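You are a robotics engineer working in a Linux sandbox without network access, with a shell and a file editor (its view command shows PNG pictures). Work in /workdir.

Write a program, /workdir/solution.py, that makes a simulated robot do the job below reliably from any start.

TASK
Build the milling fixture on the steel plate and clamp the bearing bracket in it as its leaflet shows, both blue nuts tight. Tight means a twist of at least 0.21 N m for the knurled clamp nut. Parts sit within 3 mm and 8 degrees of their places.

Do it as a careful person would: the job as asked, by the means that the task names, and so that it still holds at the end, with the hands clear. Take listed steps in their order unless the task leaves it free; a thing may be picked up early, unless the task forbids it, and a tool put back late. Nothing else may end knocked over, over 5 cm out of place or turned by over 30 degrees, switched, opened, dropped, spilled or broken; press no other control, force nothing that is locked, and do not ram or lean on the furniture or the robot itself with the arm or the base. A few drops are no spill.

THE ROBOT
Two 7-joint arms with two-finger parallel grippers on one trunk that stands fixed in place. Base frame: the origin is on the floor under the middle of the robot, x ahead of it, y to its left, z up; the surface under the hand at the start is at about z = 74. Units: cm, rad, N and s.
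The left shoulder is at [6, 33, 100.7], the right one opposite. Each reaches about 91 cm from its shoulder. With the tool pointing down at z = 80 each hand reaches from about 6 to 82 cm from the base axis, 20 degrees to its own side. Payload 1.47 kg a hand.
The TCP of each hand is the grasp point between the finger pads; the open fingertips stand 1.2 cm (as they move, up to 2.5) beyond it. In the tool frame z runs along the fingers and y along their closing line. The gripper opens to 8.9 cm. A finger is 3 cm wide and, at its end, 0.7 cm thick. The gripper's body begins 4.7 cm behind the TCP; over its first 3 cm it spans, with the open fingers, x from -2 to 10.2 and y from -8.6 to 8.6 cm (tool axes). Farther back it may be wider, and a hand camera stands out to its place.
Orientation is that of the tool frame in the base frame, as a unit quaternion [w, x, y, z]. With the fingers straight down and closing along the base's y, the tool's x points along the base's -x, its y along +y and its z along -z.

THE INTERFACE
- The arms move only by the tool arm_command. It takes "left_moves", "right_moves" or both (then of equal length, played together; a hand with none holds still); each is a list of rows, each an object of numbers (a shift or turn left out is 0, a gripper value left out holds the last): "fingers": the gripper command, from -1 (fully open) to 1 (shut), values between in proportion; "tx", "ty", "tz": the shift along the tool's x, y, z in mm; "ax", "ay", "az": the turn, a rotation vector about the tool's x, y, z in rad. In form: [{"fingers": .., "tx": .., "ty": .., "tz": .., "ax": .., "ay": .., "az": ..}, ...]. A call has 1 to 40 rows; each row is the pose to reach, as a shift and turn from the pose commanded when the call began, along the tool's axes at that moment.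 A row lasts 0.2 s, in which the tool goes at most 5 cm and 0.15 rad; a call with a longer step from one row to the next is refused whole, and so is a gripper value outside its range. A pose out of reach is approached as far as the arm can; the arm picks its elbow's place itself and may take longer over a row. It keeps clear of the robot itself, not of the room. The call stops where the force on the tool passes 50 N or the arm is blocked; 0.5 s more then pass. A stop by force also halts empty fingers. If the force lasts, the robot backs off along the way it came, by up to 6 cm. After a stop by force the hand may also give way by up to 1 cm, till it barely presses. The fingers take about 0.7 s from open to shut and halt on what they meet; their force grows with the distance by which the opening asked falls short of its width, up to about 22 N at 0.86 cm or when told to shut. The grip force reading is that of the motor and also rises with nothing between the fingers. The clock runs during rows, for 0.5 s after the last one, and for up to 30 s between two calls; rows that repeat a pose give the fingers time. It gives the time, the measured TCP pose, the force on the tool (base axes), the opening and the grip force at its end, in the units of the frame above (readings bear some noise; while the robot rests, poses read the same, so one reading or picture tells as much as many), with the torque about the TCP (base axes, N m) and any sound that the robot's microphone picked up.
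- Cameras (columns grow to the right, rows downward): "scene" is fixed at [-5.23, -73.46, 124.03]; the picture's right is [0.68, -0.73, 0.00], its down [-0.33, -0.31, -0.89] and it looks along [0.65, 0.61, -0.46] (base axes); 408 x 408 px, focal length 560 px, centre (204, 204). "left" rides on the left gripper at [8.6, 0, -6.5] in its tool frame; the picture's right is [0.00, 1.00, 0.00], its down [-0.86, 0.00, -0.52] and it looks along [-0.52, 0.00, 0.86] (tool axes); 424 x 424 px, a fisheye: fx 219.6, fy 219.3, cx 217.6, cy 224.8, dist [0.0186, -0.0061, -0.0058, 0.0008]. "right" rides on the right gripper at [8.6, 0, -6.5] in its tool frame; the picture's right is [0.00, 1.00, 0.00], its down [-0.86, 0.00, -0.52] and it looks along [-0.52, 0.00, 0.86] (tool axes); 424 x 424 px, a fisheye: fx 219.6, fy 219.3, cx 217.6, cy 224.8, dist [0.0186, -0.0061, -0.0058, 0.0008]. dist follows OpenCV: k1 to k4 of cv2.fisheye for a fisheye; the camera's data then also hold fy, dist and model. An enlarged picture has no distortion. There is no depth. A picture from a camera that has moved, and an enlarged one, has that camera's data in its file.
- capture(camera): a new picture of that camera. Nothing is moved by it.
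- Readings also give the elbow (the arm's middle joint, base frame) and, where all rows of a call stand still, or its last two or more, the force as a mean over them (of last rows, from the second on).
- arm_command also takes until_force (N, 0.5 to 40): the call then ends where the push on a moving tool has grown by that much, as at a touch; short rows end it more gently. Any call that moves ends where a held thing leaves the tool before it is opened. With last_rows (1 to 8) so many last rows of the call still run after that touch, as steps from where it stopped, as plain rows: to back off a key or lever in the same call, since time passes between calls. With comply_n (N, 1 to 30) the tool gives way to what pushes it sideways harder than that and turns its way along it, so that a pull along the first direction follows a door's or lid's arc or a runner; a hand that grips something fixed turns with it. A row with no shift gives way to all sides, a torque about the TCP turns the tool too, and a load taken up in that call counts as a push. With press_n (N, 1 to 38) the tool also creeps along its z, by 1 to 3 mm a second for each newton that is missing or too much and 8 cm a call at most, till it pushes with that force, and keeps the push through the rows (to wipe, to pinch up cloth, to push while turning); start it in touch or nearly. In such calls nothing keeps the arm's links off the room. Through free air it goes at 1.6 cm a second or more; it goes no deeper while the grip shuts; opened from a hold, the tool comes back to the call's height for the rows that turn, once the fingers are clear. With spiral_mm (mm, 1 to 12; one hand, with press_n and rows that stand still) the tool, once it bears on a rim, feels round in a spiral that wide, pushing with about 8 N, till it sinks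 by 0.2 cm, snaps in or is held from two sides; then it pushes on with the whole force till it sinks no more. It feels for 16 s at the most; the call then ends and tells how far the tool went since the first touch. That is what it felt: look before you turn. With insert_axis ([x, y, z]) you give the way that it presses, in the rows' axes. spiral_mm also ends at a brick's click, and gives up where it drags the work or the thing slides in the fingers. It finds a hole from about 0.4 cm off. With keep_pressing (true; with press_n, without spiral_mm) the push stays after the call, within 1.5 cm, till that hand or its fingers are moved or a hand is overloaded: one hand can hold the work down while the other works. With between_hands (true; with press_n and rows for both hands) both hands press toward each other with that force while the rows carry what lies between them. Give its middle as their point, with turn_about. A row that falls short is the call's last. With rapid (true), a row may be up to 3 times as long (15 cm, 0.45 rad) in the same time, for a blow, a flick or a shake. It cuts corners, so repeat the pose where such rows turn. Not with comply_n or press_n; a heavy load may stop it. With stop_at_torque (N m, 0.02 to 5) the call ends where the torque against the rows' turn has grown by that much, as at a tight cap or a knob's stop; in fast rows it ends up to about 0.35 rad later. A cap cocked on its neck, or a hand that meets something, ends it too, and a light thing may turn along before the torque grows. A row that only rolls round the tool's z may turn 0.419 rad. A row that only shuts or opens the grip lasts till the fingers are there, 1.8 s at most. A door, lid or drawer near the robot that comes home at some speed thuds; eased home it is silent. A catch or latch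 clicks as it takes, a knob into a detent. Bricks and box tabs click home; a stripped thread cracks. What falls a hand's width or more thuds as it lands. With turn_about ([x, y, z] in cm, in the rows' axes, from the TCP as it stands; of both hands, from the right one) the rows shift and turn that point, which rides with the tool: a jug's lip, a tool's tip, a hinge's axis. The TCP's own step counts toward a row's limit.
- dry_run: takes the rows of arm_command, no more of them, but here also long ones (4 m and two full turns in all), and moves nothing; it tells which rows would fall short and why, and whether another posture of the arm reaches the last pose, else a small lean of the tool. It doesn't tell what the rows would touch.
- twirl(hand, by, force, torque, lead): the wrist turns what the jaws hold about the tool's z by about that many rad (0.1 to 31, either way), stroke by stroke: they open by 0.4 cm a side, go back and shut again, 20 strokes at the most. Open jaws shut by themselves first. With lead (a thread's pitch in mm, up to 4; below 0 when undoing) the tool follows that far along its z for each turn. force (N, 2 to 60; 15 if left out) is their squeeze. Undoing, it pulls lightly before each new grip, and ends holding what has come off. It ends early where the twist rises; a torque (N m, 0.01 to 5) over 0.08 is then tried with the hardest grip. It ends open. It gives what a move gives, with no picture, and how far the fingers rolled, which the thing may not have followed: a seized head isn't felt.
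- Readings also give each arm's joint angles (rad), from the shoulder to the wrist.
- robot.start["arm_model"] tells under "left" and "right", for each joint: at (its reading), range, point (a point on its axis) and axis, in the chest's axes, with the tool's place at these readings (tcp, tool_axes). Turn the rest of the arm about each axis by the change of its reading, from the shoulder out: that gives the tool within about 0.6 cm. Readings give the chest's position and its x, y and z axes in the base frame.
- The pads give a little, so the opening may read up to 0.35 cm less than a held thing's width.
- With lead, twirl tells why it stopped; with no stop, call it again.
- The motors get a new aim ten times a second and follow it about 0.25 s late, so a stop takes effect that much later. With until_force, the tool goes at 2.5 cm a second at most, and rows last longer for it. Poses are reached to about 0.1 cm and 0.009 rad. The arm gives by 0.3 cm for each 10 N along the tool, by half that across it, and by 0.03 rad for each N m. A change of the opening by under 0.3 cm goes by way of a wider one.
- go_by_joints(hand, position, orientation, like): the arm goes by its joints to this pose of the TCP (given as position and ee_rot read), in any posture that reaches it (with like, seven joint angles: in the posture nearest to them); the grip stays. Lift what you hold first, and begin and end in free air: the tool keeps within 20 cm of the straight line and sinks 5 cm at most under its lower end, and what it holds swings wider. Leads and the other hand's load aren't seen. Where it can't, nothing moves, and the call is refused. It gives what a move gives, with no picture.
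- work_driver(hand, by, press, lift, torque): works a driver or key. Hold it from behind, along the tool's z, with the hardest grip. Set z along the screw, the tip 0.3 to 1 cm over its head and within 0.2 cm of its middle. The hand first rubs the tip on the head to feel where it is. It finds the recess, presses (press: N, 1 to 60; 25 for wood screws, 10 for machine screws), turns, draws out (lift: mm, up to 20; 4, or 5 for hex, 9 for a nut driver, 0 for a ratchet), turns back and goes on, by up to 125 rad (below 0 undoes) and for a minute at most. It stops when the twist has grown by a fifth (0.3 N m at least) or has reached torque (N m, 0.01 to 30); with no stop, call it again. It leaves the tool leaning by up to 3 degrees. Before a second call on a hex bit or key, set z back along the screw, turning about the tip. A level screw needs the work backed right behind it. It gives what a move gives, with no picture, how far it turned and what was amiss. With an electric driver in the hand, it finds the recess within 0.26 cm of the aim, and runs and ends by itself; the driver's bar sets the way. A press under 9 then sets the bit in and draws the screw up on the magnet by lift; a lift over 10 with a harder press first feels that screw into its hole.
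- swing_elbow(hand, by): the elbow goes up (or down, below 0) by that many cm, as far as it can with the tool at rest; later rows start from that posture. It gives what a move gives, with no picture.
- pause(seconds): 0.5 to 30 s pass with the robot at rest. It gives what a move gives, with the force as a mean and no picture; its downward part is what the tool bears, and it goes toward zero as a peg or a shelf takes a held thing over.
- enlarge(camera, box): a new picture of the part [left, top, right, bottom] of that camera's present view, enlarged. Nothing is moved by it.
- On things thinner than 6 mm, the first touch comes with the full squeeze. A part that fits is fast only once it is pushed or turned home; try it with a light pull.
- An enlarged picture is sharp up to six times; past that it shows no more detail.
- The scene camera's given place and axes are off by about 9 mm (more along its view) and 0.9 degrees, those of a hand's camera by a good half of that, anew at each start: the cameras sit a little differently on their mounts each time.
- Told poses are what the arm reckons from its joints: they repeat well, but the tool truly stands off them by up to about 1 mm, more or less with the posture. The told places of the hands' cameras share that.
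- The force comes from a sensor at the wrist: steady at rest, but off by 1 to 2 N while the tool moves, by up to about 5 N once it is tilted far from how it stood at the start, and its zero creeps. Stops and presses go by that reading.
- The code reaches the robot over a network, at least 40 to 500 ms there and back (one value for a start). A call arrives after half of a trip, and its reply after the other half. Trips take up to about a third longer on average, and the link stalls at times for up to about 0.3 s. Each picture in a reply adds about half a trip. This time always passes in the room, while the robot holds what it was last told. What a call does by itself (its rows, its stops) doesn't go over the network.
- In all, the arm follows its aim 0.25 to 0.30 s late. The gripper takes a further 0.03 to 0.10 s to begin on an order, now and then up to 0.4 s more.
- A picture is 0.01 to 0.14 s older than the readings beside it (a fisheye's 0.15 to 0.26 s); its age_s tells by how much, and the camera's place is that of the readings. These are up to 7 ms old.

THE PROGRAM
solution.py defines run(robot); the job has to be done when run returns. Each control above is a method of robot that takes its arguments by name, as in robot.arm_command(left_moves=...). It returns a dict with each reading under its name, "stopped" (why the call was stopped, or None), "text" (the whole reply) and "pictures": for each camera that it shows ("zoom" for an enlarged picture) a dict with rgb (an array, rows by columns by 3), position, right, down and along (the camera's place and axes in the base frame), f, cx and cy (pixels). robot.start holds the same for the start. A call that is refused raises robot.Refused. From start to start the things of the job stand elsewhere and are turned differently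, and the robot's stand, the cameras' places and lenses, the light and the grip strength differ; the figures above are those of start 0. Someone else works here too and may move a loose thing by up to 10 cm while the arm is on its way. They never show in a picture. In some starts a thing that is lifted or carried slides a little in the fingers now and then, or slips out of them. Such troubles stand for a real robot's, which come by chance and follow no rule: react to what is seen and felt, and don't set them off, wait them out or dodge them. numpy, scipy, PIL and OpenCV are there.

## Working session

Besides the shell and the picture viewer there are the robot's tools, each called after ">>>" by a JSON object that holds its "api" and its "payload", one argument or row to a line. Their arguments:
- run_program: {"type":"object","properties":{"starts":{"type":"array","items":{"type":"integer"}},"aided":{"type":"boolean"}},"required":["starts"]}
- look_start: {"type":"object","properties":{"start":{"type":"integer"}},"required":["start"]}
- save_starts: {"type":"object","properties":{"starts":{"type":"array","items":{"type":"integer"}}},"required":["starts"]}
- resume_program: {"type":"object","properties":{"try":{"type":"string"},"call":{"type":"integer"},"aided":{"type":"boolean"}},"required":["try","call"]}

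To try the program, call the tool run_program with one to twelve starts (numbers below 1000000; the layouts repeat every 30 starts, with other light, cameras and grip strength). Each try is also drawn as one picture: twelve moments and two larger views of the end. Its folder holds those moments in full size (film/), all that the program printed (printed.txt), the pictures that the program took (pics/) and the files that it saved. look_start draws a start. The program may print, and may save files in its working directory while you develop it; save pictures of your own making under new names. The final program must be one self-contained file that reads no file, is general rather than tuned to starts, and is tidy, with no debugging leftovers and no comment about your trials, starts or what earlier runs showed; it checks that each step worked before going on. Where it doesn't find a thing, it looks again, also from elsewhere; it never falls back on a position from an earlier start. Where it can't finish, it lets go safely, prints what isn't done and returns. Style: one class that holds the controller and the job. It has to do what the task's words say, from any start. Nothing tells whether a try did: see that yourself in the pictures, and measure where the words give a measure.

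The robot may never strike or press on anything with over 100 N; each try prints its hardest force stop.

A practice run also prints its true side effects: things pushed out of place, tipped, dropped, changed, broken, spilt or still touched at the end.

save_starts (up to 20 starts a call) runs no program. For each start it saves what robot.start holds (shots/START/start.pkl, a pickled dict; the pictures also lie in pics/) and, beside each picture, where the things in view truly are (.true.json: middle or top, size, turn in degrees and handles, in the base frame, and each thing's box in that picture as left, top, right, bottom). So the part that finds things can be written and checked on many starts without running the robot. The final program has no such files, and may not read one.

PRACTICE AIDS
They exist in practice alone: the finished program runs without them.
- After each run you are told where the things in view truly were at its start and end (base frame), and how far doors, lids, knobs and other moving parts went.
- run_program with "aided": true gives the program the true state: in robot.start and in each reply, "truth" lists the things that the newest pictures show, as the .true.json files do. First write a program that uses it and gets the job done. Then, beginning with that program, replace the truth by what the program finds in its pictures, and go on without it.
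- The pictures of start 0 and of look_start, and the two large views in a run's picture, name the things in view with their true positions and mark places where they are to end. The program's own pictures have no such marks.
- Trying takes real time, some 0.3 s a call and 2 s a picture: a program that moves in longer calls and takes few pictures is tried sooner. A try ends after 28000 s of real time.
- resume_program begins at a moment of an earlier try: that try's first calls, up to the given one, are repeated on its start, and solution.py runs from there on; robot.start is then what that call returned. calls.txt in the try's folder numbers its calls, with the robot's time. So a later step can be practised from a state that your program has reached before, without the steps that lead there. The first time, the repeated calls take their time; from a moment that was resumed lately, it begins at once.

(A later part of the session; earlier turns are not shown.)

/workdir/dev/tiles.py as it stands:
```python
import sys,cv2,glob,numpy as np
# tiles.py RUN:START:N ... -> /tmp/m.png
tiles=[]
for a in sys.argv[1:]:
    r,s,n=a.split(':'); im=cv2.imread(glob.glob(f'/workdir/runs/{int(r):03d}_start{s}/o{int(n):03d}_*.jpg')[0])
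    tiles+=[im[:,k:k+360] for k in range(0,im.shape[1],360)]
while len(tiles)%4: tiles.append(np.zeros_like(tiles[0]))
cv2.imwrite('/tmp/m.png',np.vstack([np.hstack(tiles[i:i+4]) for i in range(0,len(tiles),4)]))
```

```bash
cd /workdir; awk '/c35[0-9]\]|c36[0-9]\]|c37[0-5]\]|c4[0-4][0-9]\]/' runs/016_start150/log.txt | cut -c1-260 | grep -v "shows#.*check_hold" | head -90
```

```text
[ 698 c352]    shows#84 reach_for strap [ 60.46 -37.85  75.4 ] T0 0.87 /0.99  err [-0.14  0.05 -0.  ] trueT0
[ 700 c354]      arm_command {'until_force': 6} -> [ 60.46 -37.81  77.54] F [ 0.2 -0.1  0.2] M [ 0.02  0.03 -0.03] w 3.43 g 0.1 | None
[ 703 c354] reach_for strap[ 60.46 -37.85  75.4 ] T0 right cost 1.0 w2.4 tool [ 60.49 -37.84  77.54   0.17   0.    -0.  ] rest - => [ 60.45 -37.85  80.04] T180  cpu0.2
[ 707 c357] !! pick strap[ 60.46 -37.85  75.4 ] T0 right cost 1.0 w2.4 tool [ 60.49 -37.84  77.54   0.17   0.    -0.  ] rest - RAISED the fingers missed the clamping strap
[ 720 c369]    shows#85 identify strap [ 64.2  -31.66  75.39] T0 0.76 /0.88  err [-0.1   0.04 -0.01] trueT0
[ 720 c369] identify strap [ 63.94 -31.71  75.8 ] =>   cpu10.9
[ 720 c369] search strap [-7.75  0.    2.92] T0 =>   cpu11.6
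[ 720 c369] plan strap [-7.75  0.    2.92] T0 => strap[ 64.2  -31.66  75.39] T0 right cost 1.0 w2.4 tool [ 64.2  -31.66  77.54   0.27   0.    -0.  ] rest -  cpu3.1
[ 738 c373]    shows#86 reach_for strap [ 64.18 -31.65  75.4 ] T0 0.86 /0.98  err [-0.12  0.05 -0.  ] trueT0
[ 740 c375]      arm_command {'until_force': 6} -> [ 64.15 -31.65  77.5 ] F [0.2 0.1 0.3] M [ 0.01  0.03 -0.02] w 3.48 g 0.0 | None
[ 742 c375] reach_for strap[ 64.18 -31.65  75.4 ] T0 right cost 1.0 w2.4 tool [ 64.2  -31.66  77.54   0.27   0.    -0.  ] rest - => [ 64.17 -31.65  80.04] T180  cpu0.2
[ 790 c400]      arm_command {'until_force': 6} -> [ 61.95 -15.75  84.71] F [ 0.  -0.2 -1.2] M [ 0.04  0.03 -0.03] w 2.45 g 26.7 | stopped in row 9 (right hand): the force on the tool changed by as muc
[ 797 c403] carry [ 61.87 -15.79  79.71] T0 3.6 0.0 => [ 61.87 -15.79  79.71] T0 course [ 61.93 -15.77  85.73   1.57   0.01  -0.  ] cpu0.2
[ 797 c404] check_hold => 0.07 grip [-0.06 -0.11  2.43] axis [ 0.01  0.   -1.  ] w 2.45 cpu0.7
[ 797 c405] plate_as_seen => [61.87 -8.05 76.79] T0 shift [ 0.01 -0.01 -0.  ] rot [-0.07  0.    0.04] cpu0.4
[ 797 c405] aim [ 61.88 -15.8   79.72] T0 => [ 61.99 -15.75  82.15] T180 course [ 61.99 -15.75  82.15   1.58   0.01  -0.  ] cpu0.0
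[ 800 c407]      arm_command {'until_force': 6} -> [ 61.96 -15.74  84.72] F [-0.4  0.  -1.4] M [ 0.    0.01 -0.04] w 2.45 g 27.2 | stopped in row 9 (right hand): the force on the tool changed by as muc
[ 802 c408]      arm_command {'press_n': 9, 'spiral_mm': 4, 'insert_axis': [-0.009904664354711417, 0.0013863729343193323, 0.9999499865463809]} -> [ 61.94 -15.72  82.02] F [-0.4 -0.5  7. ] M [-0.17  0.08 -0.03] w 2.4 g 26.5 | None
[ 802 c408]    ODD {'the right tool went since the first touch': [-0.03, 0.04, -0.23]}
[ 821 c408] feel_in =>   cpu0.1
[ 825 c411]    shows#101 shows_in_place strap [ 61.86 -15.72  79.72] T0 0.78 /0.78  err [-0.14 -0.02 -0.08] trueT0
[ 825 c411] shows_in_place strap[ 61.87 -15.79  79.71] T0 => True  cpu0.1
[ 825 c411] insert [7.75 0.   2.92] T0 =>   cpu3.0
[ 825 c411] advance strap [7.75 0.   2.92] T0 => True  cpu4.8
[ 825 c411] saved state 411
[ 825 c411] plan washer [-7.4   0.    3.82] T0 => washer[ 54.94 -31.47  76.01] T0 right cost 1.4 w2.1 tool [ 54.94 -31.47  77.95  -0.     0.    -0.  ] rest -  cpu3.8
[ 837 c416]    shows#102 reach_for washer [ 54.99 -31.49  76.  ] T0 0.77 /0.89  err [-0.01  0.01  0.1 ] trueT0
[ 838 c418]      arm_command {'until_force': 6} -> [ 54.96 -31.5   77.53] F [ 0.1 -0.1  0.3] M [ 0.03  0.   -0.03] w 3.17 g 0.1 | None
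[ 841 c418] reach_for washer[ 54.99 -31.49  76.  ] T0 right cost 1.4 w2.1 tool [ 54.94 -31.47  77.95  -0.     0.    -0.  ] rest - => [ 54.99 -31.49  80.45] T180  cpu0.2
[ 842 c420]      arm_command {'until_force': 12} -> [ 54.93 -31.48  80.03] F [-0.2 -0.1 -0.1] M [ 0.03 -0.03 -0.04] w 2.11 g 26.7 | None
[ 844 c420] pick washer[ 54.99 -31.49  76.  ] T0 right cost 1.4 w2.1 tool [ 54.94 -31.47  77.95  -0.     0.    -0.  ] rest - =>  grip [0.03 0.   1.53] axis [ 0.  0. -1.] w 2.11 F [-0.2 -0.1 -0.1] cpu0.2
[ 844 c420] !! carry [61.87 -0.64 81.11] T0 1.9 0.0 RAISED the arm cannot bring the thick washer there
[ 844 c420] !! carry [46.87 -0.03 75.09] T0 1.5 RAISED the arm cannot bring the thick washer there
[ 848 c423] carry [ 54.98 -31.49  76.  ] T0 1.5 => [ 54.98 -31.49  76.  ] T0 course [ 54.94 -31.5   79.     0.     0.    -0.  ] cpu0.2
[ 848 c423] aim [ 54.98 -31.49  76.  ] T0 => [ 54.95 -31.49  77.53] T180 course [ 54.95 -31.49  77.53   0.     0.    -0.  ] cpu0.0
[ 850 c425]      arm_command {'until_force': 3} -> [ 54.9  -31.5   77.52] F [ 0.1 -0.2  0.6] M [ 0.02  0.   -0.03] w 2.11 g 27.2 | stopped in row 23 (right hand): the force on the tool changed by as mu
[ 864 c433]    shows#103 identify washer [ 54.88 -31.49  75.94] T0 0.66 /0.78  err [-0.12  0.01  0.04] trueT0
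[ 864 c433] identify washer [ 54.93 -31.5   75.8 ] =>   cpu2.5
[ 864 c433] set_down [ 54.98 -31.49  76.  ] T0 =>   cpu2.7
[ 864 c433] plan washer [-7.4   0.    3.82] T0 => washer[ 54.88 -31.49  75.94] T0 right cost 1.4 w2.1 tool [ 54.88 -31.49  77.89  -0.    -0.    -0.  ] rest -  cpu4.7
[ 875 c437]    shows#104 reach_for washer [ 54.9  -31.5   75.95] T0 0.75 /0.87  err [-0.1   0.    0.05] trueT0
[ 877 c439]      arm_command {'until_force': 6} -> [ 54.88 -31.49  77.9 ] F [0.1 0.  0.4] M [ 0.02  0.01 -0.03] w 3.24 g 0.1 | None
[ 879 c439] reach_for washer[ 54.9  -31.5   75.95] T0 right cost 1.4 w2.1 tool [ 54.88 -31.49  77.89  -0.    -0.    -0.  ] rest - => [ 54.9 -31.5  80.4] T180  cpu0.3
[ 881 c441]      arm_command {'until_force': 12} -> [ 54.9  -31.53  80.37] F [ 0.  -0.1 -0.1] M [ 0.04 -0.01 -0.05] w 2.11 g 26.8 | None
[ 883 c441] pick washer[ 54.9  -31.5   75.95] T0 right cost 1.4 w2.1 tool [ 54.88 -31.49  77.89  -0.    -0.    -0.  ] rest - =>  grip [0.03 0.   1.95] axis [-0. -0. -1.] w 2.11 F [ 0.  -0.1 -0.1] cpu0.3
[ 887 c443] carry [61.87 -0.64 81.11] T0 1.9 0.0 => [61.87 -0.64 81.11] T0 course [61.86 -0.65 84.97  0.53 -0.    0.  ] cpu0.2
[ 887 c444] check_hold => 0.05 grip [0.05 0.04 1.94] axis [-0. -0. -1.] w 2.11 cpu0.4
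[ 887 c445] plate_as_seen => [61.94 -8.07 76.8 ] T0 shift [ 0.07 -0.04  0.01] rot [-0.09  0.04  0.16] cpu0.4
[ 887 c445] aim [61.93 -0.67 81.12] T0 => [61.87 -0.66 83.05] T180 course [61.87 -0.66 83.05  0.53 -0.    0.  ] cpu0.0
[ 889 c447]      arm_command {'until_force': 6} -> [61.91 -0.63 82.83] F [0.4 0.2 0.8] M [ 0.    0.01 -0.04] w 2.11 g 26.9 | None
```

```bash
cd /workdir; python3 - <<'E'
import glob,re,numpy as np
for d in sorted(glob.glob('runs/01[46]_*')):
    J=[];N=[]
    for l in open(d+'/joints.txt'):
        m=re.findall(r'\[([^\]]*)\]',l); n=int(l.split()[0])
        if n>8: J.append(np.array(m[1].split(),float)); N.append((n,l.split()[2]))
    J=np.array(J); odd=[N[i] for i in np.flatnonzero((np.abs(J[:,4])>1.5)|(J[:,5]<0.2))]
    print(d[-3:],'j3 %.2f..%.2f j4 %.2f j5 %.2f..%.2f j6 %.2f..%.2f'%(J[:,2].min(),J[:,2].max(),J[:,3].min(),J[:,4].min(),J[:,4].max(),J[:,5].min(),J[:,5].max()),len(odd),odd[:1],odd[-1:], 'dry',sum('dry:' in l for l in open(d+'/log.txt')))
E
grep -h "dry:" runs/016_*/log.txt | cut -c1-260
```

```text
120 j3 -1.73..1.14 j4 0.84 j5 -2.04..0.94 j6 -0.58..1.78 15 [(14, 'calibrate_camera')] [(532, 'pick')] dry 0
126 j3 -1.28..0.92 j4 0.80 j5 -1.29..1.60 j6 -0.68..1.32 15 [(14, 'calibrate_camera')] [(613, 'pick')] dry 1
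130 j3 -1.29..0.90 j4 0.70 j5 -1.41..0.90 j6 -0.62..1.32 11 [(14, 'calibrate_camera')] [(279, 'insert')] dry 0
133 j3 -1.06..1.35 j4 0.82 j5 -0.99..0.42 j6 -0.88..1.81 8 [(14, 'calibrate_camera')] [(285, 'pick')] dry 0
135 j3 -2.04..1.83 j4 0.82 j5 -2.18..0.66 j6 -0.54..1.69 8 [(14, 'calibrate_camera')] [(214, 'pick')] dry 0
138 j3 -1.25..1.18 j4 0.77 j5 -0.96..0.50 j6 -0.96..1.62 12 [(14, 'calibrate_camera')] [(253, 'set_down')] dry 0
141 j3 -1.19..1.04 j4 0.76 j5 -1.17..0.67 j6 -0.37..1.28 11 [(14, 'calibrate_camera')] [(465, 'pick')] dry 1
142 j3 -1.81..1.12 j4 0.97 j5 -1.84..0.93 j6 -0.59..1.30 8 [(14, 'calibrate_camera')] [(243, 'pick')] dry 0
143 j3 -1.25..1.87 j4 0.73 j5 -1.90..2.85 j6 -1.45..1.63 22 [(14, 'calibrate_camera')] [(381, 'pick')] dry 2
147 j3 -0.98..1.10 j4 0.78 j5 -1.30..0.47 j6 -0.68..1.83 13 [(14, 'calibrate_camera')] [(308, 'pick')] dry 0
148 j3 -1.24..1.16 j4 0.72 j5 -0.91..2.15 j6 -0.51..1.33 14 [(14, 'calibrate_camera')] [(928, 'insert')] dry 2
149 j3 -2.61..2.54 j4 0.79 j5 -3.07..0.80 j6 -0.60..1.72 7 [(15, 'calibrate_camera')] [(1009, 'set_down')] dry 0
150 j3 -1.71..0.87 j4 0.89 j5 -1.11..0.69 j6 -0.58..1.73 8 [(14, 'calibrate_camera')] [(394, 'pick')] dry 0
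152 j3 -2.34..1.29 j4 1.02 j5 -2.65..0.60 j6 -0.59..1.69 14 [(14, 'calibrate_camera')] [(392, 'pick')] dry 0
156 j3 -1.32..0.89 j4 0.66 j5 -1.20..1.42 j6 -0.71..1.33 9 [(14, 'calibrate_camera')] [(522, 'pick')] dry 0
160 j3 -1.29..1.86 j4 0.72 j5 -1.41..1.06 j6 -0.61..1.33 7 [(14, 'calibrate_camera')] [(282, 'insert')] dry 0
163 j3 -1.06..2.64 j4 0.87 j5 -1.21..1.03 j6 -0.51..1.55 8 [(14, 'calibrate_camera')] [(320, 'pick')] dry 0
165 j3 -1.26..1.85 j4 0.76 j5 -2.17..0.21 j6 -0.54..1.70 8 [(14, 'calibrate_camera')] [(204, 'pick')] dry 0
171 j3 -1.20..1.13 j4 0.76 j5 -1.16..0.64 j6 -0.36..1.41 8 [(14, 'calibrate_camera')] [(455, 'pick')] dry 0
174 j3 -0.80..0.88 j4 0.76 j5 -0.68..0.26 j6 -0.42..1.40 2 [(14, 'calibrate_camera')] [(29, 'calibrate_camera')] dry 0
175 j3 -1.75..1.84 j4 0.42 j5 -2.78..0.41 j6 -1.48..1.72 13 [(14, 'calibrate_camera')] [(517, 'reach_for')] dry 4
177 j3 -1.08..1.85 j4 0.71 j5 -3.08..2.76 j6 -1.45..1.75 18 [(14, 'calibrate_camera')] [(496, 'reach_for')] dry 2
178 j3 -1.24..1.02 j4 0.79 j5 -0.90..2.14 j6 -0.51..1.33 13 [(14, 'calibrate_camera')] [(289, 'insert')] dry 2
179 j3 -2.65..1.81 j4 0.82 j5 -3.06..0.66 j6 -0.60..1.57 14 [(14, 'calibrate_camera')] [(371, 'set_down')] dry 0
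[ 951 c512]    dry: left hand would fall short: row 4, 5, 6, 7, 8, 9 (row 4: the arm is stretched; short by 2.5 cm and 0.367 rad; another posture of the arm reaches the last pose) J [ 0.38  1.33  0.37  0.42 -2.68 -0.87  1.97]
[ 951 c513]    dry: left hand would fall short: row 4, 5, 6, 7, 8 (row 4: the arm is stretched; short by 2.5 cm and 0.367 rad; another posture of the arm reaches the last pose) J [ 0.38  1.33  0.37  0.42 -2.68 -0.87  1.97]
[ 951 c514]    dry: left hand would fall short: row 3, 4, 5, 6, 7, 8 (row 3: the arm is stretched; short by 1.1 cm and 0.122 rad; another posture of the arm reaches the last pose) J [ 0.38  1.33  0.37  0.42 -2.68 -0.87  1.97]
[ 951 c515]    dry: left hand would fall short: row 3, 4, 5, 6, 7 (row 3: the arm is stretched; short by 1.1 cm and 0.122 rad; another posture of the arm reaches the last pose) J [ 0.38  1.33  0.37  0.42 -2.68 -0.87  1.97]
[ 921 c493]    dry: left hand would fall short: row 4, 5, 6, 7, 8, 9 (row 4: joint 7 at its end (1 is at the shoulder); short by 1.2 cm and 0.175 rad; another posture of the arm reaches the last pose) J [ 0.01  1.21  0.61  0.72 -2.88 -0.89  1.86]
[ 921 c494]    dry: left hand would fall short: row 4, 5, 6, 7, 8 (row 4: joint 7 at its end (1 is at the shoulder); short by 1.2 cm and 0.175 rad; another posture of the arm reaches the last pose) J [ 0.01  1.21  0.61  0.72 -2.88 -0.89  1.86]
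[ 528 c267]    dry: left hand would fall short: row 11, 12 (row 11: the arm is stretched; short by 2.3 cm and 0.576 rad; another posture of the arm reaches the last pose) J [-0.18  0.52  0.74  1.78 -0.41  0.99  0.18]
[ 542 c272]    dry: left hand would fall short: row 11, 12 (row 11: the arm is stretched; short by 2.3 cm and 0.593 rad; another posture of the arm reaches the last pose) J [-0.84 -0.08  0.3   2.04  0.03  1.18 -0.02]
```

```bash
cd /workdir; awk '/c2[0-4][0-9]\]/' runs/016_start174/log.txt | cut -c1-220 | grep -v "shows#.*check_hold" | head -50; echo; awk '/c2[5-8][0-9]\]/' runs/016_start178/log.txt | cut -c1-260 | grep -v "shows#.*check_hold" | head -40
```

```text
[ 385 c201]    shows#23 reach_for pad [52.9  10.04 76.13] T0 0.83 /0.95  err [0.1  0.04 0.03] trueT0
[ 386 c203]      arm_command {'until_force': 6} -> [52.86 10.03 78.79] F [0.5 0.3 0.6] M [-0.04  0.09 -0.01] w 2.88 g 0.0 | None
[ 388 c203] reach_for pad[52.9  10.04 76.13] T0 left cost 0.9 w1.8 tool [52.88 10.02 78.82 -0.52 -0.   -0.  ] rest - => [52.9  10.03 81.33] T180  cpu0.4
[ 390 c205]      arm_command {'until_force': 12} -> [52.96 10.06 81.34] F [ 0.4 -0.1 -0.3] M [ 0.02  0.06 -0.01] w 1.8 g 27.3 | None
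[ 392 c205] pick pad[52.9  10.04 76.13] T0 left cost 0.9 w1.8 tool [52.88 10.02 78.82 -0.52 -0.   -0.  ] rest - =>  grip [0.03 0.   2.66] axis [ 0. -0. -1.] w 1.80 F [ 0.4 -0.1 -0.3] cpu0.4
[ 395 c207] carry [70.23  5.96 76.9 ] T0 2.0 0.0 => [70.23  5.96 76.9 ] T0 course [70.21  5.93 81.56  0.26  0.    0.  ] cpu0.2
[ 395 c208] check_hold => 0.02 grip [ 0.04 -0.    2.68] axis [ 0.   -0.01 -1.  ] w 1.80 cpu0.4
[ 395 c209] plate_as_seen => [72.09  2.05 76.84] T0 shift [0.15 0.08 0.04] rot [-0.07  0.08 -0.28] cpu0.4
[ 395 c209] aim [70.39  6.05 76.94] T0 => [70.34  6.02 79.62] T180 course [70.34  6.02 79.62  0.26  0.    0.  ] cpu0.0
[ 397 c211]      arm_command {'until_force': 6} -> [70.38  6.01 80.59] F [ 0.2  0.1 -0.2] M [ 0.    0.09 -0.01] w 1.8 g 27.7 | stopped in row 10 (left hand): the force on the tool changed by as muc
[ 403 c214] carry [70.23  5.96 76.9 ] T0 2.0 0.0 => [70.23  5.96 76.9 ] T0 course [70.17  5.92 81.59  0.26  0.    0.01] cpu0.2
[ 403 c215] check_hold => 0.03 grip [ 0.03 -0.03  2.67] axis [ 0.01 -0.01 -1.  ] w 1.80 cpu0.6
[ 403 c216] plate_as_seen => [72.07  2.03 76.83] T0 shift [0.13 0.06 0.03] rot [-0.02  0.06 -0.31] cpu0.4
[ 403 c216] aim [70.38  6.03 76.93] T0 => [70.35  5.97 79.6 ] T180 course [70.35  5.97 79.6   0.26  0.    0.01] cpu0.0
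[ 405 c218]      arm_command {'until_force': 6} -> [70.35  6.   79.61] F [-0.9  1.4  4.8] M [0.07 0.2  0.  ] w 1.8 g 27.7 | None
[ 412 c221]    shows#32 shows_in_place pad [70.36  6.03 76.91] T0 0.83 /0.95  err [0.06 0.03 0.01] trueT0
[ 412 c221] shows_in_place pad[70.23  5.96 76.9 ] T0 => True  cpu0.2
[ 412 c221] insert [-4.  -1.7  0.1] T0 =>   cpu2.4
[ 412 c221] advance pad [-4.  -1.7  0.1] T0 => True  cpu31.8
[ 412 c221] saved state 221
[ 412 c221] plan pad [4.  0.  0.1] T0 =>   cpu26.3
[ 412 c221] !! advance pad [4.  0.  0.1] T0 RAISED no rest pad was found that a hand can take

[ 499 c251]      arm_command {'until_force': 6} -> [79.71 18.93 76.86] F [-0.1 -0.3  0. ] M [ 0.05 -0.01  0.  ] w 2.55 g 0.1 | None
[ 501 c251] reach_for pin[80.48 18.83 74.75] T90 left cost 6.3 w1.5 tool [79.81 18.89 76.86 -0.06  0.17 -0.  ] rest [56.08  1.98 75.55] T90 => [79.76 18.87 79.36] T170  cpu0.4
[ 503 c253]      arm_command {'until_force': 12} -> [79.79 18.83 79.3 ] F [-0.3 -0.5 -0.5] M [ 0.07 -0.04  0.  ] w 1.48 g 23.1 | None
[ 505 c253] pick pin[80.48 18.83 74.75] T90 left cost 6.3 w1.5 tool [79.81 18.89 76.86 -0.06  0.17 -0.  ] rest [56.08  1.98 75.55] T90 =>  grip [0.41 0.   2.21] axis [ 0.99 -0.    0.17] w 1.48 F [-0.3 -0.5 -0.5] cpu0.4
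[ 511 c255] carry [56.08  1.98 75.55] T90 1.5 0.0 => [56.08  1.98 75.55] T90 course [56.64  2.51 79.15 -2.36  0.17  0.  ] cpu0.3
[ 511 c256] check_hold => 0.08 grip [ 0.5  -0.01  2.26] axis [ 0.98 -0.    0.18] w 1.48 cpu0.7
[ 511 c256] aim [56.08  1.98 75.55] T90 => [56.7   2.62 77.68] T170 course [56.7   2.62 77.68 -2.36  0.18  0.  ] cpu0.0
[ 513 c258]      arm_command {'until_force': 3} -> [56.76  2.6  77.68] F [-0.1 -0.4  0.5] M [ 0.04 -0.03 -0.01] w 1.48 g 22.9 | stopped in row 12 (left hand): the force on the tool changed by as muc
[ 528 c266]    shows#51 identify pin [56.14  1.89 75.55] T90 0.70 /0.82  err [-0.06 -0.01  0.05] trueT90
[ 528 c266] identify pin [56.13  1.97 75.8 ] =>   cpu5.5
[ 528 c266] set_down [56.08  1.98 75.55] T90 =>   cpu6.6
[ 528 c266] advance pin [-1.2  -1.8   0.95] T0 => True  cpu17.3
[ 528 c266] saved state 266
[ 528 c266] plan pin [-1.2  -1.8   0.95] T0 => pin[56.14  1.89 75.55] T90 left cost 3.9 w1.0 tool [54.72  0.48 77.72  0.79  0.7  -0.01] rest -  cpu2.3
[ 528 c267]    dry: left hand would fall short: row 11, 12 (row 11: the arm is stretched; short by 2.3 cm and 0.576 rad; another posture of the arm reaches the last pose) J [-0.18  0.52  0.74  1.78 -0.41  0.99  0.18]
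[ 542 c272]    dry: left hand would fall short: row 11, 12 (row 11: the arm is stretched; short by 2.3 cm and 0.593 rad; another posture of the arm reaches the last pose) J [-0.84 -0.08  0.3   2.04  0.03  1.18 -0.02]
[ 542 c273] !! reach_for pin[56.14  1.89 75.55] T90 left cost 3.9 w1.0 tool [54.72  0.48 77.72  0.79  0.7  -0.01] rest - RAISED the arm cannot take the locating pin that way
[ 542 c273] plan pin [-1.2  -1.8   0.95] T0 => pin[56.14  1.89 75.55] T90 right cost 4.1 w1.0 tool [54.72  0.48 77.72  0.79  0.7  -0.01] rest -  cpu6.4
[ 555 c277]    shows#52 reach_for pin [56.24  2.05 75.55] T90 0.48 /0.60  err [0.04 0.15 0.05] trueT90
[ 557 c279]      arm_command {'until_force': 6} -> [54.88  0.62 77.73] F [-0.3 -0.2  0.1] M [-0.03 -0.03 -0.03] w 2.09 g 0.1 | None
[ 559 c279] reach_for pin[56.24  2.05 75.55] T90 right cost 4.1 w1.0 tool [54.72  0.48 77.72  0.79  0.7  -0.01] rest - => [54.82  0.65 80.23] T140  cpu0.4
[ 560 c281]      arm_command {'until_force': 12} -> [54.82  0.68 80.14] F [-0.3 -0.5 -0.5] M [ 0.03 -0.05  0.01] w 0.99 g 23.0 | None
[ 562 c281] pick pin[56.24  2.05 75.55] T90 right cost 4.1 w1.0 tool [54.72  0.48 77.72  0.79  0.7  -0.01] rest - =>  grip [0.1  0.   2.93] axis [-0.76  0.   -0.64] w 0.99 F [-0.3 -0.5 -0.5] cpu0.4
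[ 570 c283] carry [65.29 -6.81 77.75] T0 2.0 0.0 => [65.29 -6.81 77.75] T0 course [63.76 -8.35 81.74 -2.36 -0.87 -0.  ] cpu0.2
[ 570 c284] check_hold => 0.08 grip [ 0.15 -0.01  3.01] axis [-0.76  0.   -0.65] w 0.99 cpu0.7
[ 570 c285] plate_as_seen => [66.86 -7.99 76.75] T0 shift [-0.23  0.02 -0.04] rot [ 0.33  0.01 -0.14] cpu0.4
[ 570 c285] aim [65.06 -6.8  77.71] T0 => [63.51 -8.35 79.76] T130 course [63.51 -8.35 79.76 -2.36 -0.87 -0.  ] cpu0.0
[ 573 c287]      arm_command {'until_force': 6} -> [63.56 -8.38 79.67] F [ 0.2 -2.9  3.5] M [ 0.01 -0.1  -0.05] w 0.99 g 23.1 | None
```

```bash
cd /workdir; grep "pad" runs/016_start174/log.txt | grep -v check_hold | cut -c1-200 | head -50
```

```text
[ 144 c100]    shows#4 identify pad [52.88 10.02 76.12] T0 0.82 /0.94  err [0.08 0.02 0.02] trueT0
[ 144 c100] identify pad [52.73  9.9  75.8 ] =>   cpu4.8
[ 154 c106]    shows#5 identify pad [48.67  8.64 75.3 ] T0 0.83 /0.95  err [ 0.07  0.04 -0.  ] trueT0
[ 154 c106] identify pad [48.89  8.7  75.  ] =>   cpu4.8
[ 164 c112]    shows#6 identify pad [62.37 -2.64 75.7 ] T78 0.35 /0.35 LOW err [  9.57 -12.64  -0.4 ] trueT0
[ 173 c118]    shows#7 identify pad [61.49 -1.99 76.  ] T107 0.40 /0.43  err [  8.69 -11.99  -0.1 ] trueT0
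[ 173 c118] identify pad [60.83 -2.02 75.8 ] =>   cpu8.7
[ 299 c180] plan pad [-4.   1.7  0.1] T0 => pad[48.67  8.64 75.3 ] T0 left cost 1.1 w1.8 tool [48.86  8.53 78.07 -0.52  0.17 -0.  ] rest -  cpu28.1
[ 334 c184]    shows#17 reach_for pad [48.65  8.63 75.32] T0 0.78 /0.90  err [0.05 0.03 0.02] trueT0
[ 337 c186] reach_for pad[48.65  8.63 75.32] T0 left cost 1.1 w1.8 tool [48.86  8.53 78.07 -0.52  0.17 -0.  ] rest - => [48.84  8.52 80.59] T170  cpu0.3
[ 340 c188] pick pad[48.65  8.63 75.32] T0 left cost 1.1 w1.8 tool [48.86  8.53 78.07 -0.52  0.17 -0.  ] rest - =>  grip [-0.67  0.    2.72] axis [ 0.17  0.   -0.99] w 1.80 F [0.  0.2 0. ] cpu0.3
[ 352 c197]    shows#22 shows_in_place pad [73.8   6.07 76.91] T0 0.73 /0.85  err [0.1  0.07 0.01] trueT0
[ 352 c197] shows_in_place pad[73.63  5.97 76.9 ] T0 => True  cpu0.2
[ 352 c197] advance pad [-4.   1.7  0.1] T0 => True  cpu30.0
[ 352 c197] plan pad [-4.  -1.7  0.1] T0 => pad[52.88 10.02 76.12] T0 left cost 0.9 w1.8 tool [52.88 10.02 78.82 -0.52 -0.   -0.  ] rest -  cpu29.0
[ 385 c201]    shows#23 reach_for pad [52.9  10.04 76.13] T0 0.83 /0.95  err [0.1  0.04 0.03] trueT0
[ 388 c203] reach_for pad[52.9  10.04 76.13] T0 left cost 0.9 w1.8 tool [52.88 10.02 78.82 -0.52 -0.   -0.  ] rest - => [52.9  10.03 81.33] T180  cpu0.4
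[ 392 c205] pick pad[52.9  10.04 76.13] T0 left cost 0.9 w1.8 tool [52.88 10.02 78.82 -0.52 -0.   -0.  ] rest - =>  grip [0.03 0.   2.66] axis [ 0. -0. -1.] w 1.80 F [ 0.4 -0.1 -0.3] cpu0.4
[ 412 c221]    shows#32 shows_in_place pad [70.36  6.03 76.91] T0 0.83 /0.95  err [0.06 0.03 0.01] trueT0
[ 412 c221] shows_in_place pad[70.23  5.96 76.9 ] T0 => True  cpu0.2
[ 412 c221] advance pad [-4.  -1.7  0.1] T0 => True  cpu31.8
[ 412 c221] plan pad [4.  0.  0.1] T0 =>   cpu26.3
[ 412 c221] !! advance pad [4.  0.  0.1] T0 RAISED no rest pad was found that a hand can take
[ 484 c261]    shows#33 identify pad [75.86 36.52 75.3 ] T0 0.80 /0.92  err [ 0.06  0.02 -0.  ] trueT0
[ 484 c261] identify pad [75.82 36.53 75.  ] =>   cpu4.3
[ 484 c261] search pad [4.  0.  0.1] T0 =>   cpu8.8
[ 484 c261] plan pad [4.  0.  0.1] T0 => pad[75.86 36.52 75.3 ] T0 left cost 1.3 w1.8 tool [75.46 36.63 78.16 -0.26  0.17 -0.  ] rest -  cpu1.2
[ 493 c265]    shows#34 reach_for pad [75.82 36.51 75.31] T0 0.71 /0.83  err [0.02 0.01 0.01] trueT0
[ 496 c267] reach_for pad[75.82 36.51 75.31] T0 left cost 1.3 w1.8 tool [75.46 36.63 78.16 -0.26  0.17 -0.  ] rest - => [75.43 36.62 80.67] T170  cpu0.3
[ 499 c269] pick pad[75.82 36.51 75.31] T0 left cost 1.3 w1.8 tool [75.46 36.63 78.16 -0.26  0.17 -0.  ] rest - =>  grip [-0.09  0.    2.9 ] axis [ 0.18 -0.   -0.98] w 1.76 F [ 0.4  0.  -0.2] cpu0.3
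[ 511 c278]    shows#39 shows_in_place pad [72.08 -1.96 76.91] T0 0.78 /0.90  err [0.08 0.04 0.01] trueT0
[ 511 c278] shows_in_place pad[71.95 -2.03 76.9 ] T0 => True  cpu0.1
[ 511 c278] advance pad [4.  0.  0.1] T0 => True  cpu11.6
```

```bash
cd /workdir; grep "identify" runs/016_start174/log.txt | grep shows | cut -c1-140 | head -20; python3 dev/tiles.py 016:174:6 016:174:7 016:174:33; for d in runs/016*; do echo $d $(grep "shows#.*identify" $d/log.txt | awk '{for(i=1;i<=NF;i++) if($i ~ /^\//) {v=substr($i,2)+0; if (v>0.3 && v<0.55) print $0}}' | sed 's/.*shows//; s/identify//; s/\[[^]]*\]//; s/trueT.*/;/' ); done | cut -c1-600
```

```text
[ 102 c74]    shows#0 identify nut [ 50.97 -15.1   75.07] T4 0.67 /0.79  err [-0.03 -0.    0.07] trueT5
[ 110 c80]    shows#1 identify nut [ 64.66 -25.53  75.7 ] T0 0.58 /0.70  err [-0.04 -0.03 -0.  ] trueT0
[ 124 c88]    shows#2 identify post [51.6  19.41 76.29] T0 0.73 /0.85  err [0.1  0.01 0.09] trueT0
[ 133 c94]    shows#3 identify post [64.17 38.35 76.15] T0 0.76 /0.88  err [ 0.07  0.05 -0.05] trueT0
[ 144 c100]    shows#4 identify pad [52.88 10.02 76.12] T0 0.82 /0.94  err [0.08 0.02 0.02] trueT0
[ 154 c106]    shows#5 identify pad [48.67  8.64 75.3 ] T0 0.83 /0.95  err [ 0.07  0.04 -0.  ] trueT0
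[ 164 c112]    shows#6 identify pad [62.37 -2.64 75.7 ] T78 0.35 /0.35 LOW err [  9.57 -12.64  -0.4 ] trueT0
[ 173 c118]    shows#7 identify pad [61.49 -1.99 76.  ] T107 0.40 /0.43  err [  8.69 -11.99  -0.1 ] trueT0
[ 188 c126]    shows#8 identify strap [ 81.1  -17.46  75.37] T0 0.77 /0.89  err [-0.1   0.04 -0.03] trueT0
[ 205 c132]    shows#9 identify strap [ 71.16 -31.19  75.38] T0 0.78 /0.90  err [-0.04  0.01 -0.02] trueT0
[ 225 c138]    shows#10 identify bracket [57.13 -1.21 76.44] T0 0.77 /0.89  err [-0.07 -0.01 -0.06] trueT0
[ 245 c146]    shows#11 identify washer [75.71 36.48 75.61] T32 0.38 /0.00 LOW err [10.71 52.48 -0.29] trueT0
[ 257 c154]    shows#12 identify washer [ 64.96 -16.02  75.94] T0 0.69 /0.81  err [-0.04 -0.02  0.04] trueT0
[ 264 c160]    shows#13 identify washer [ 64.96 -21.53  75.95] T0 0.68 /0.80  err [-0.04 -0.03  0.05] trueT0
[ 277 c168]    shows#14 identify pin [75.96 36.5  76.15] T0 0.24 /0.00 LOW err [ 6.16 -1.8   0.05] trueT0
[ 289 c174]    shows#15 identify pin [82.79 12.24 76.15] T0 0.77 /0.85  err [0.09 0.04 0.05] trueT0
[ 299 c180]    shows#16 identify pin [69.9  38.33 76.15] T0 0.73 /0.78  err [0.1  0.03 0.05] trueT0
[ 484 c261]    shows#33 identify pad [75.86 36.52 75.3 ] T0 0.80 /0.92  err [ 0.06  0.02 -0.  ] trueT0
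[ 696 c390]    shows#75 identify strap [59.1  -0.01 75.4 ] T0 0.82 /0.94  err [ 0.   -0.01 -0.  ] trueT0
[ 786 c432]    shows#87 identify strap [58.98  0.04 75.4 ] T0 0.84 /0.96  err [-0.02 -0.06 -0.  ] trueT0
runs/016_start150
runs/016_start152 #57 post T89 0.36 /0.48 err [ 0.37 -0.42 0.01] ;
runs/016_start156
runs/016_start160 #13 pin T90 0.39 /0.49 err [-0.02 0.17 -0.06] ;
runs/016_start163 #13 pin T90 0.41 /0.50 err [0.2 0.03 0.05] ;
runs/016_start165
runs/016_start171
runs/016_start174 #6 pad T78 0.35 /0.35 LOW err [ 9.57 -12.64 -0.4 ] ; #7 pad T107 0.40 /0.43 err [ 8.69 -11.99 -0.1 ] ;
runs/016_start175
runs/016_start177 #14 pin T90 0.37 /0.49 err [ 0.04 0.11 -0.06] ;
runs/016_start178
runs/016_start179
```

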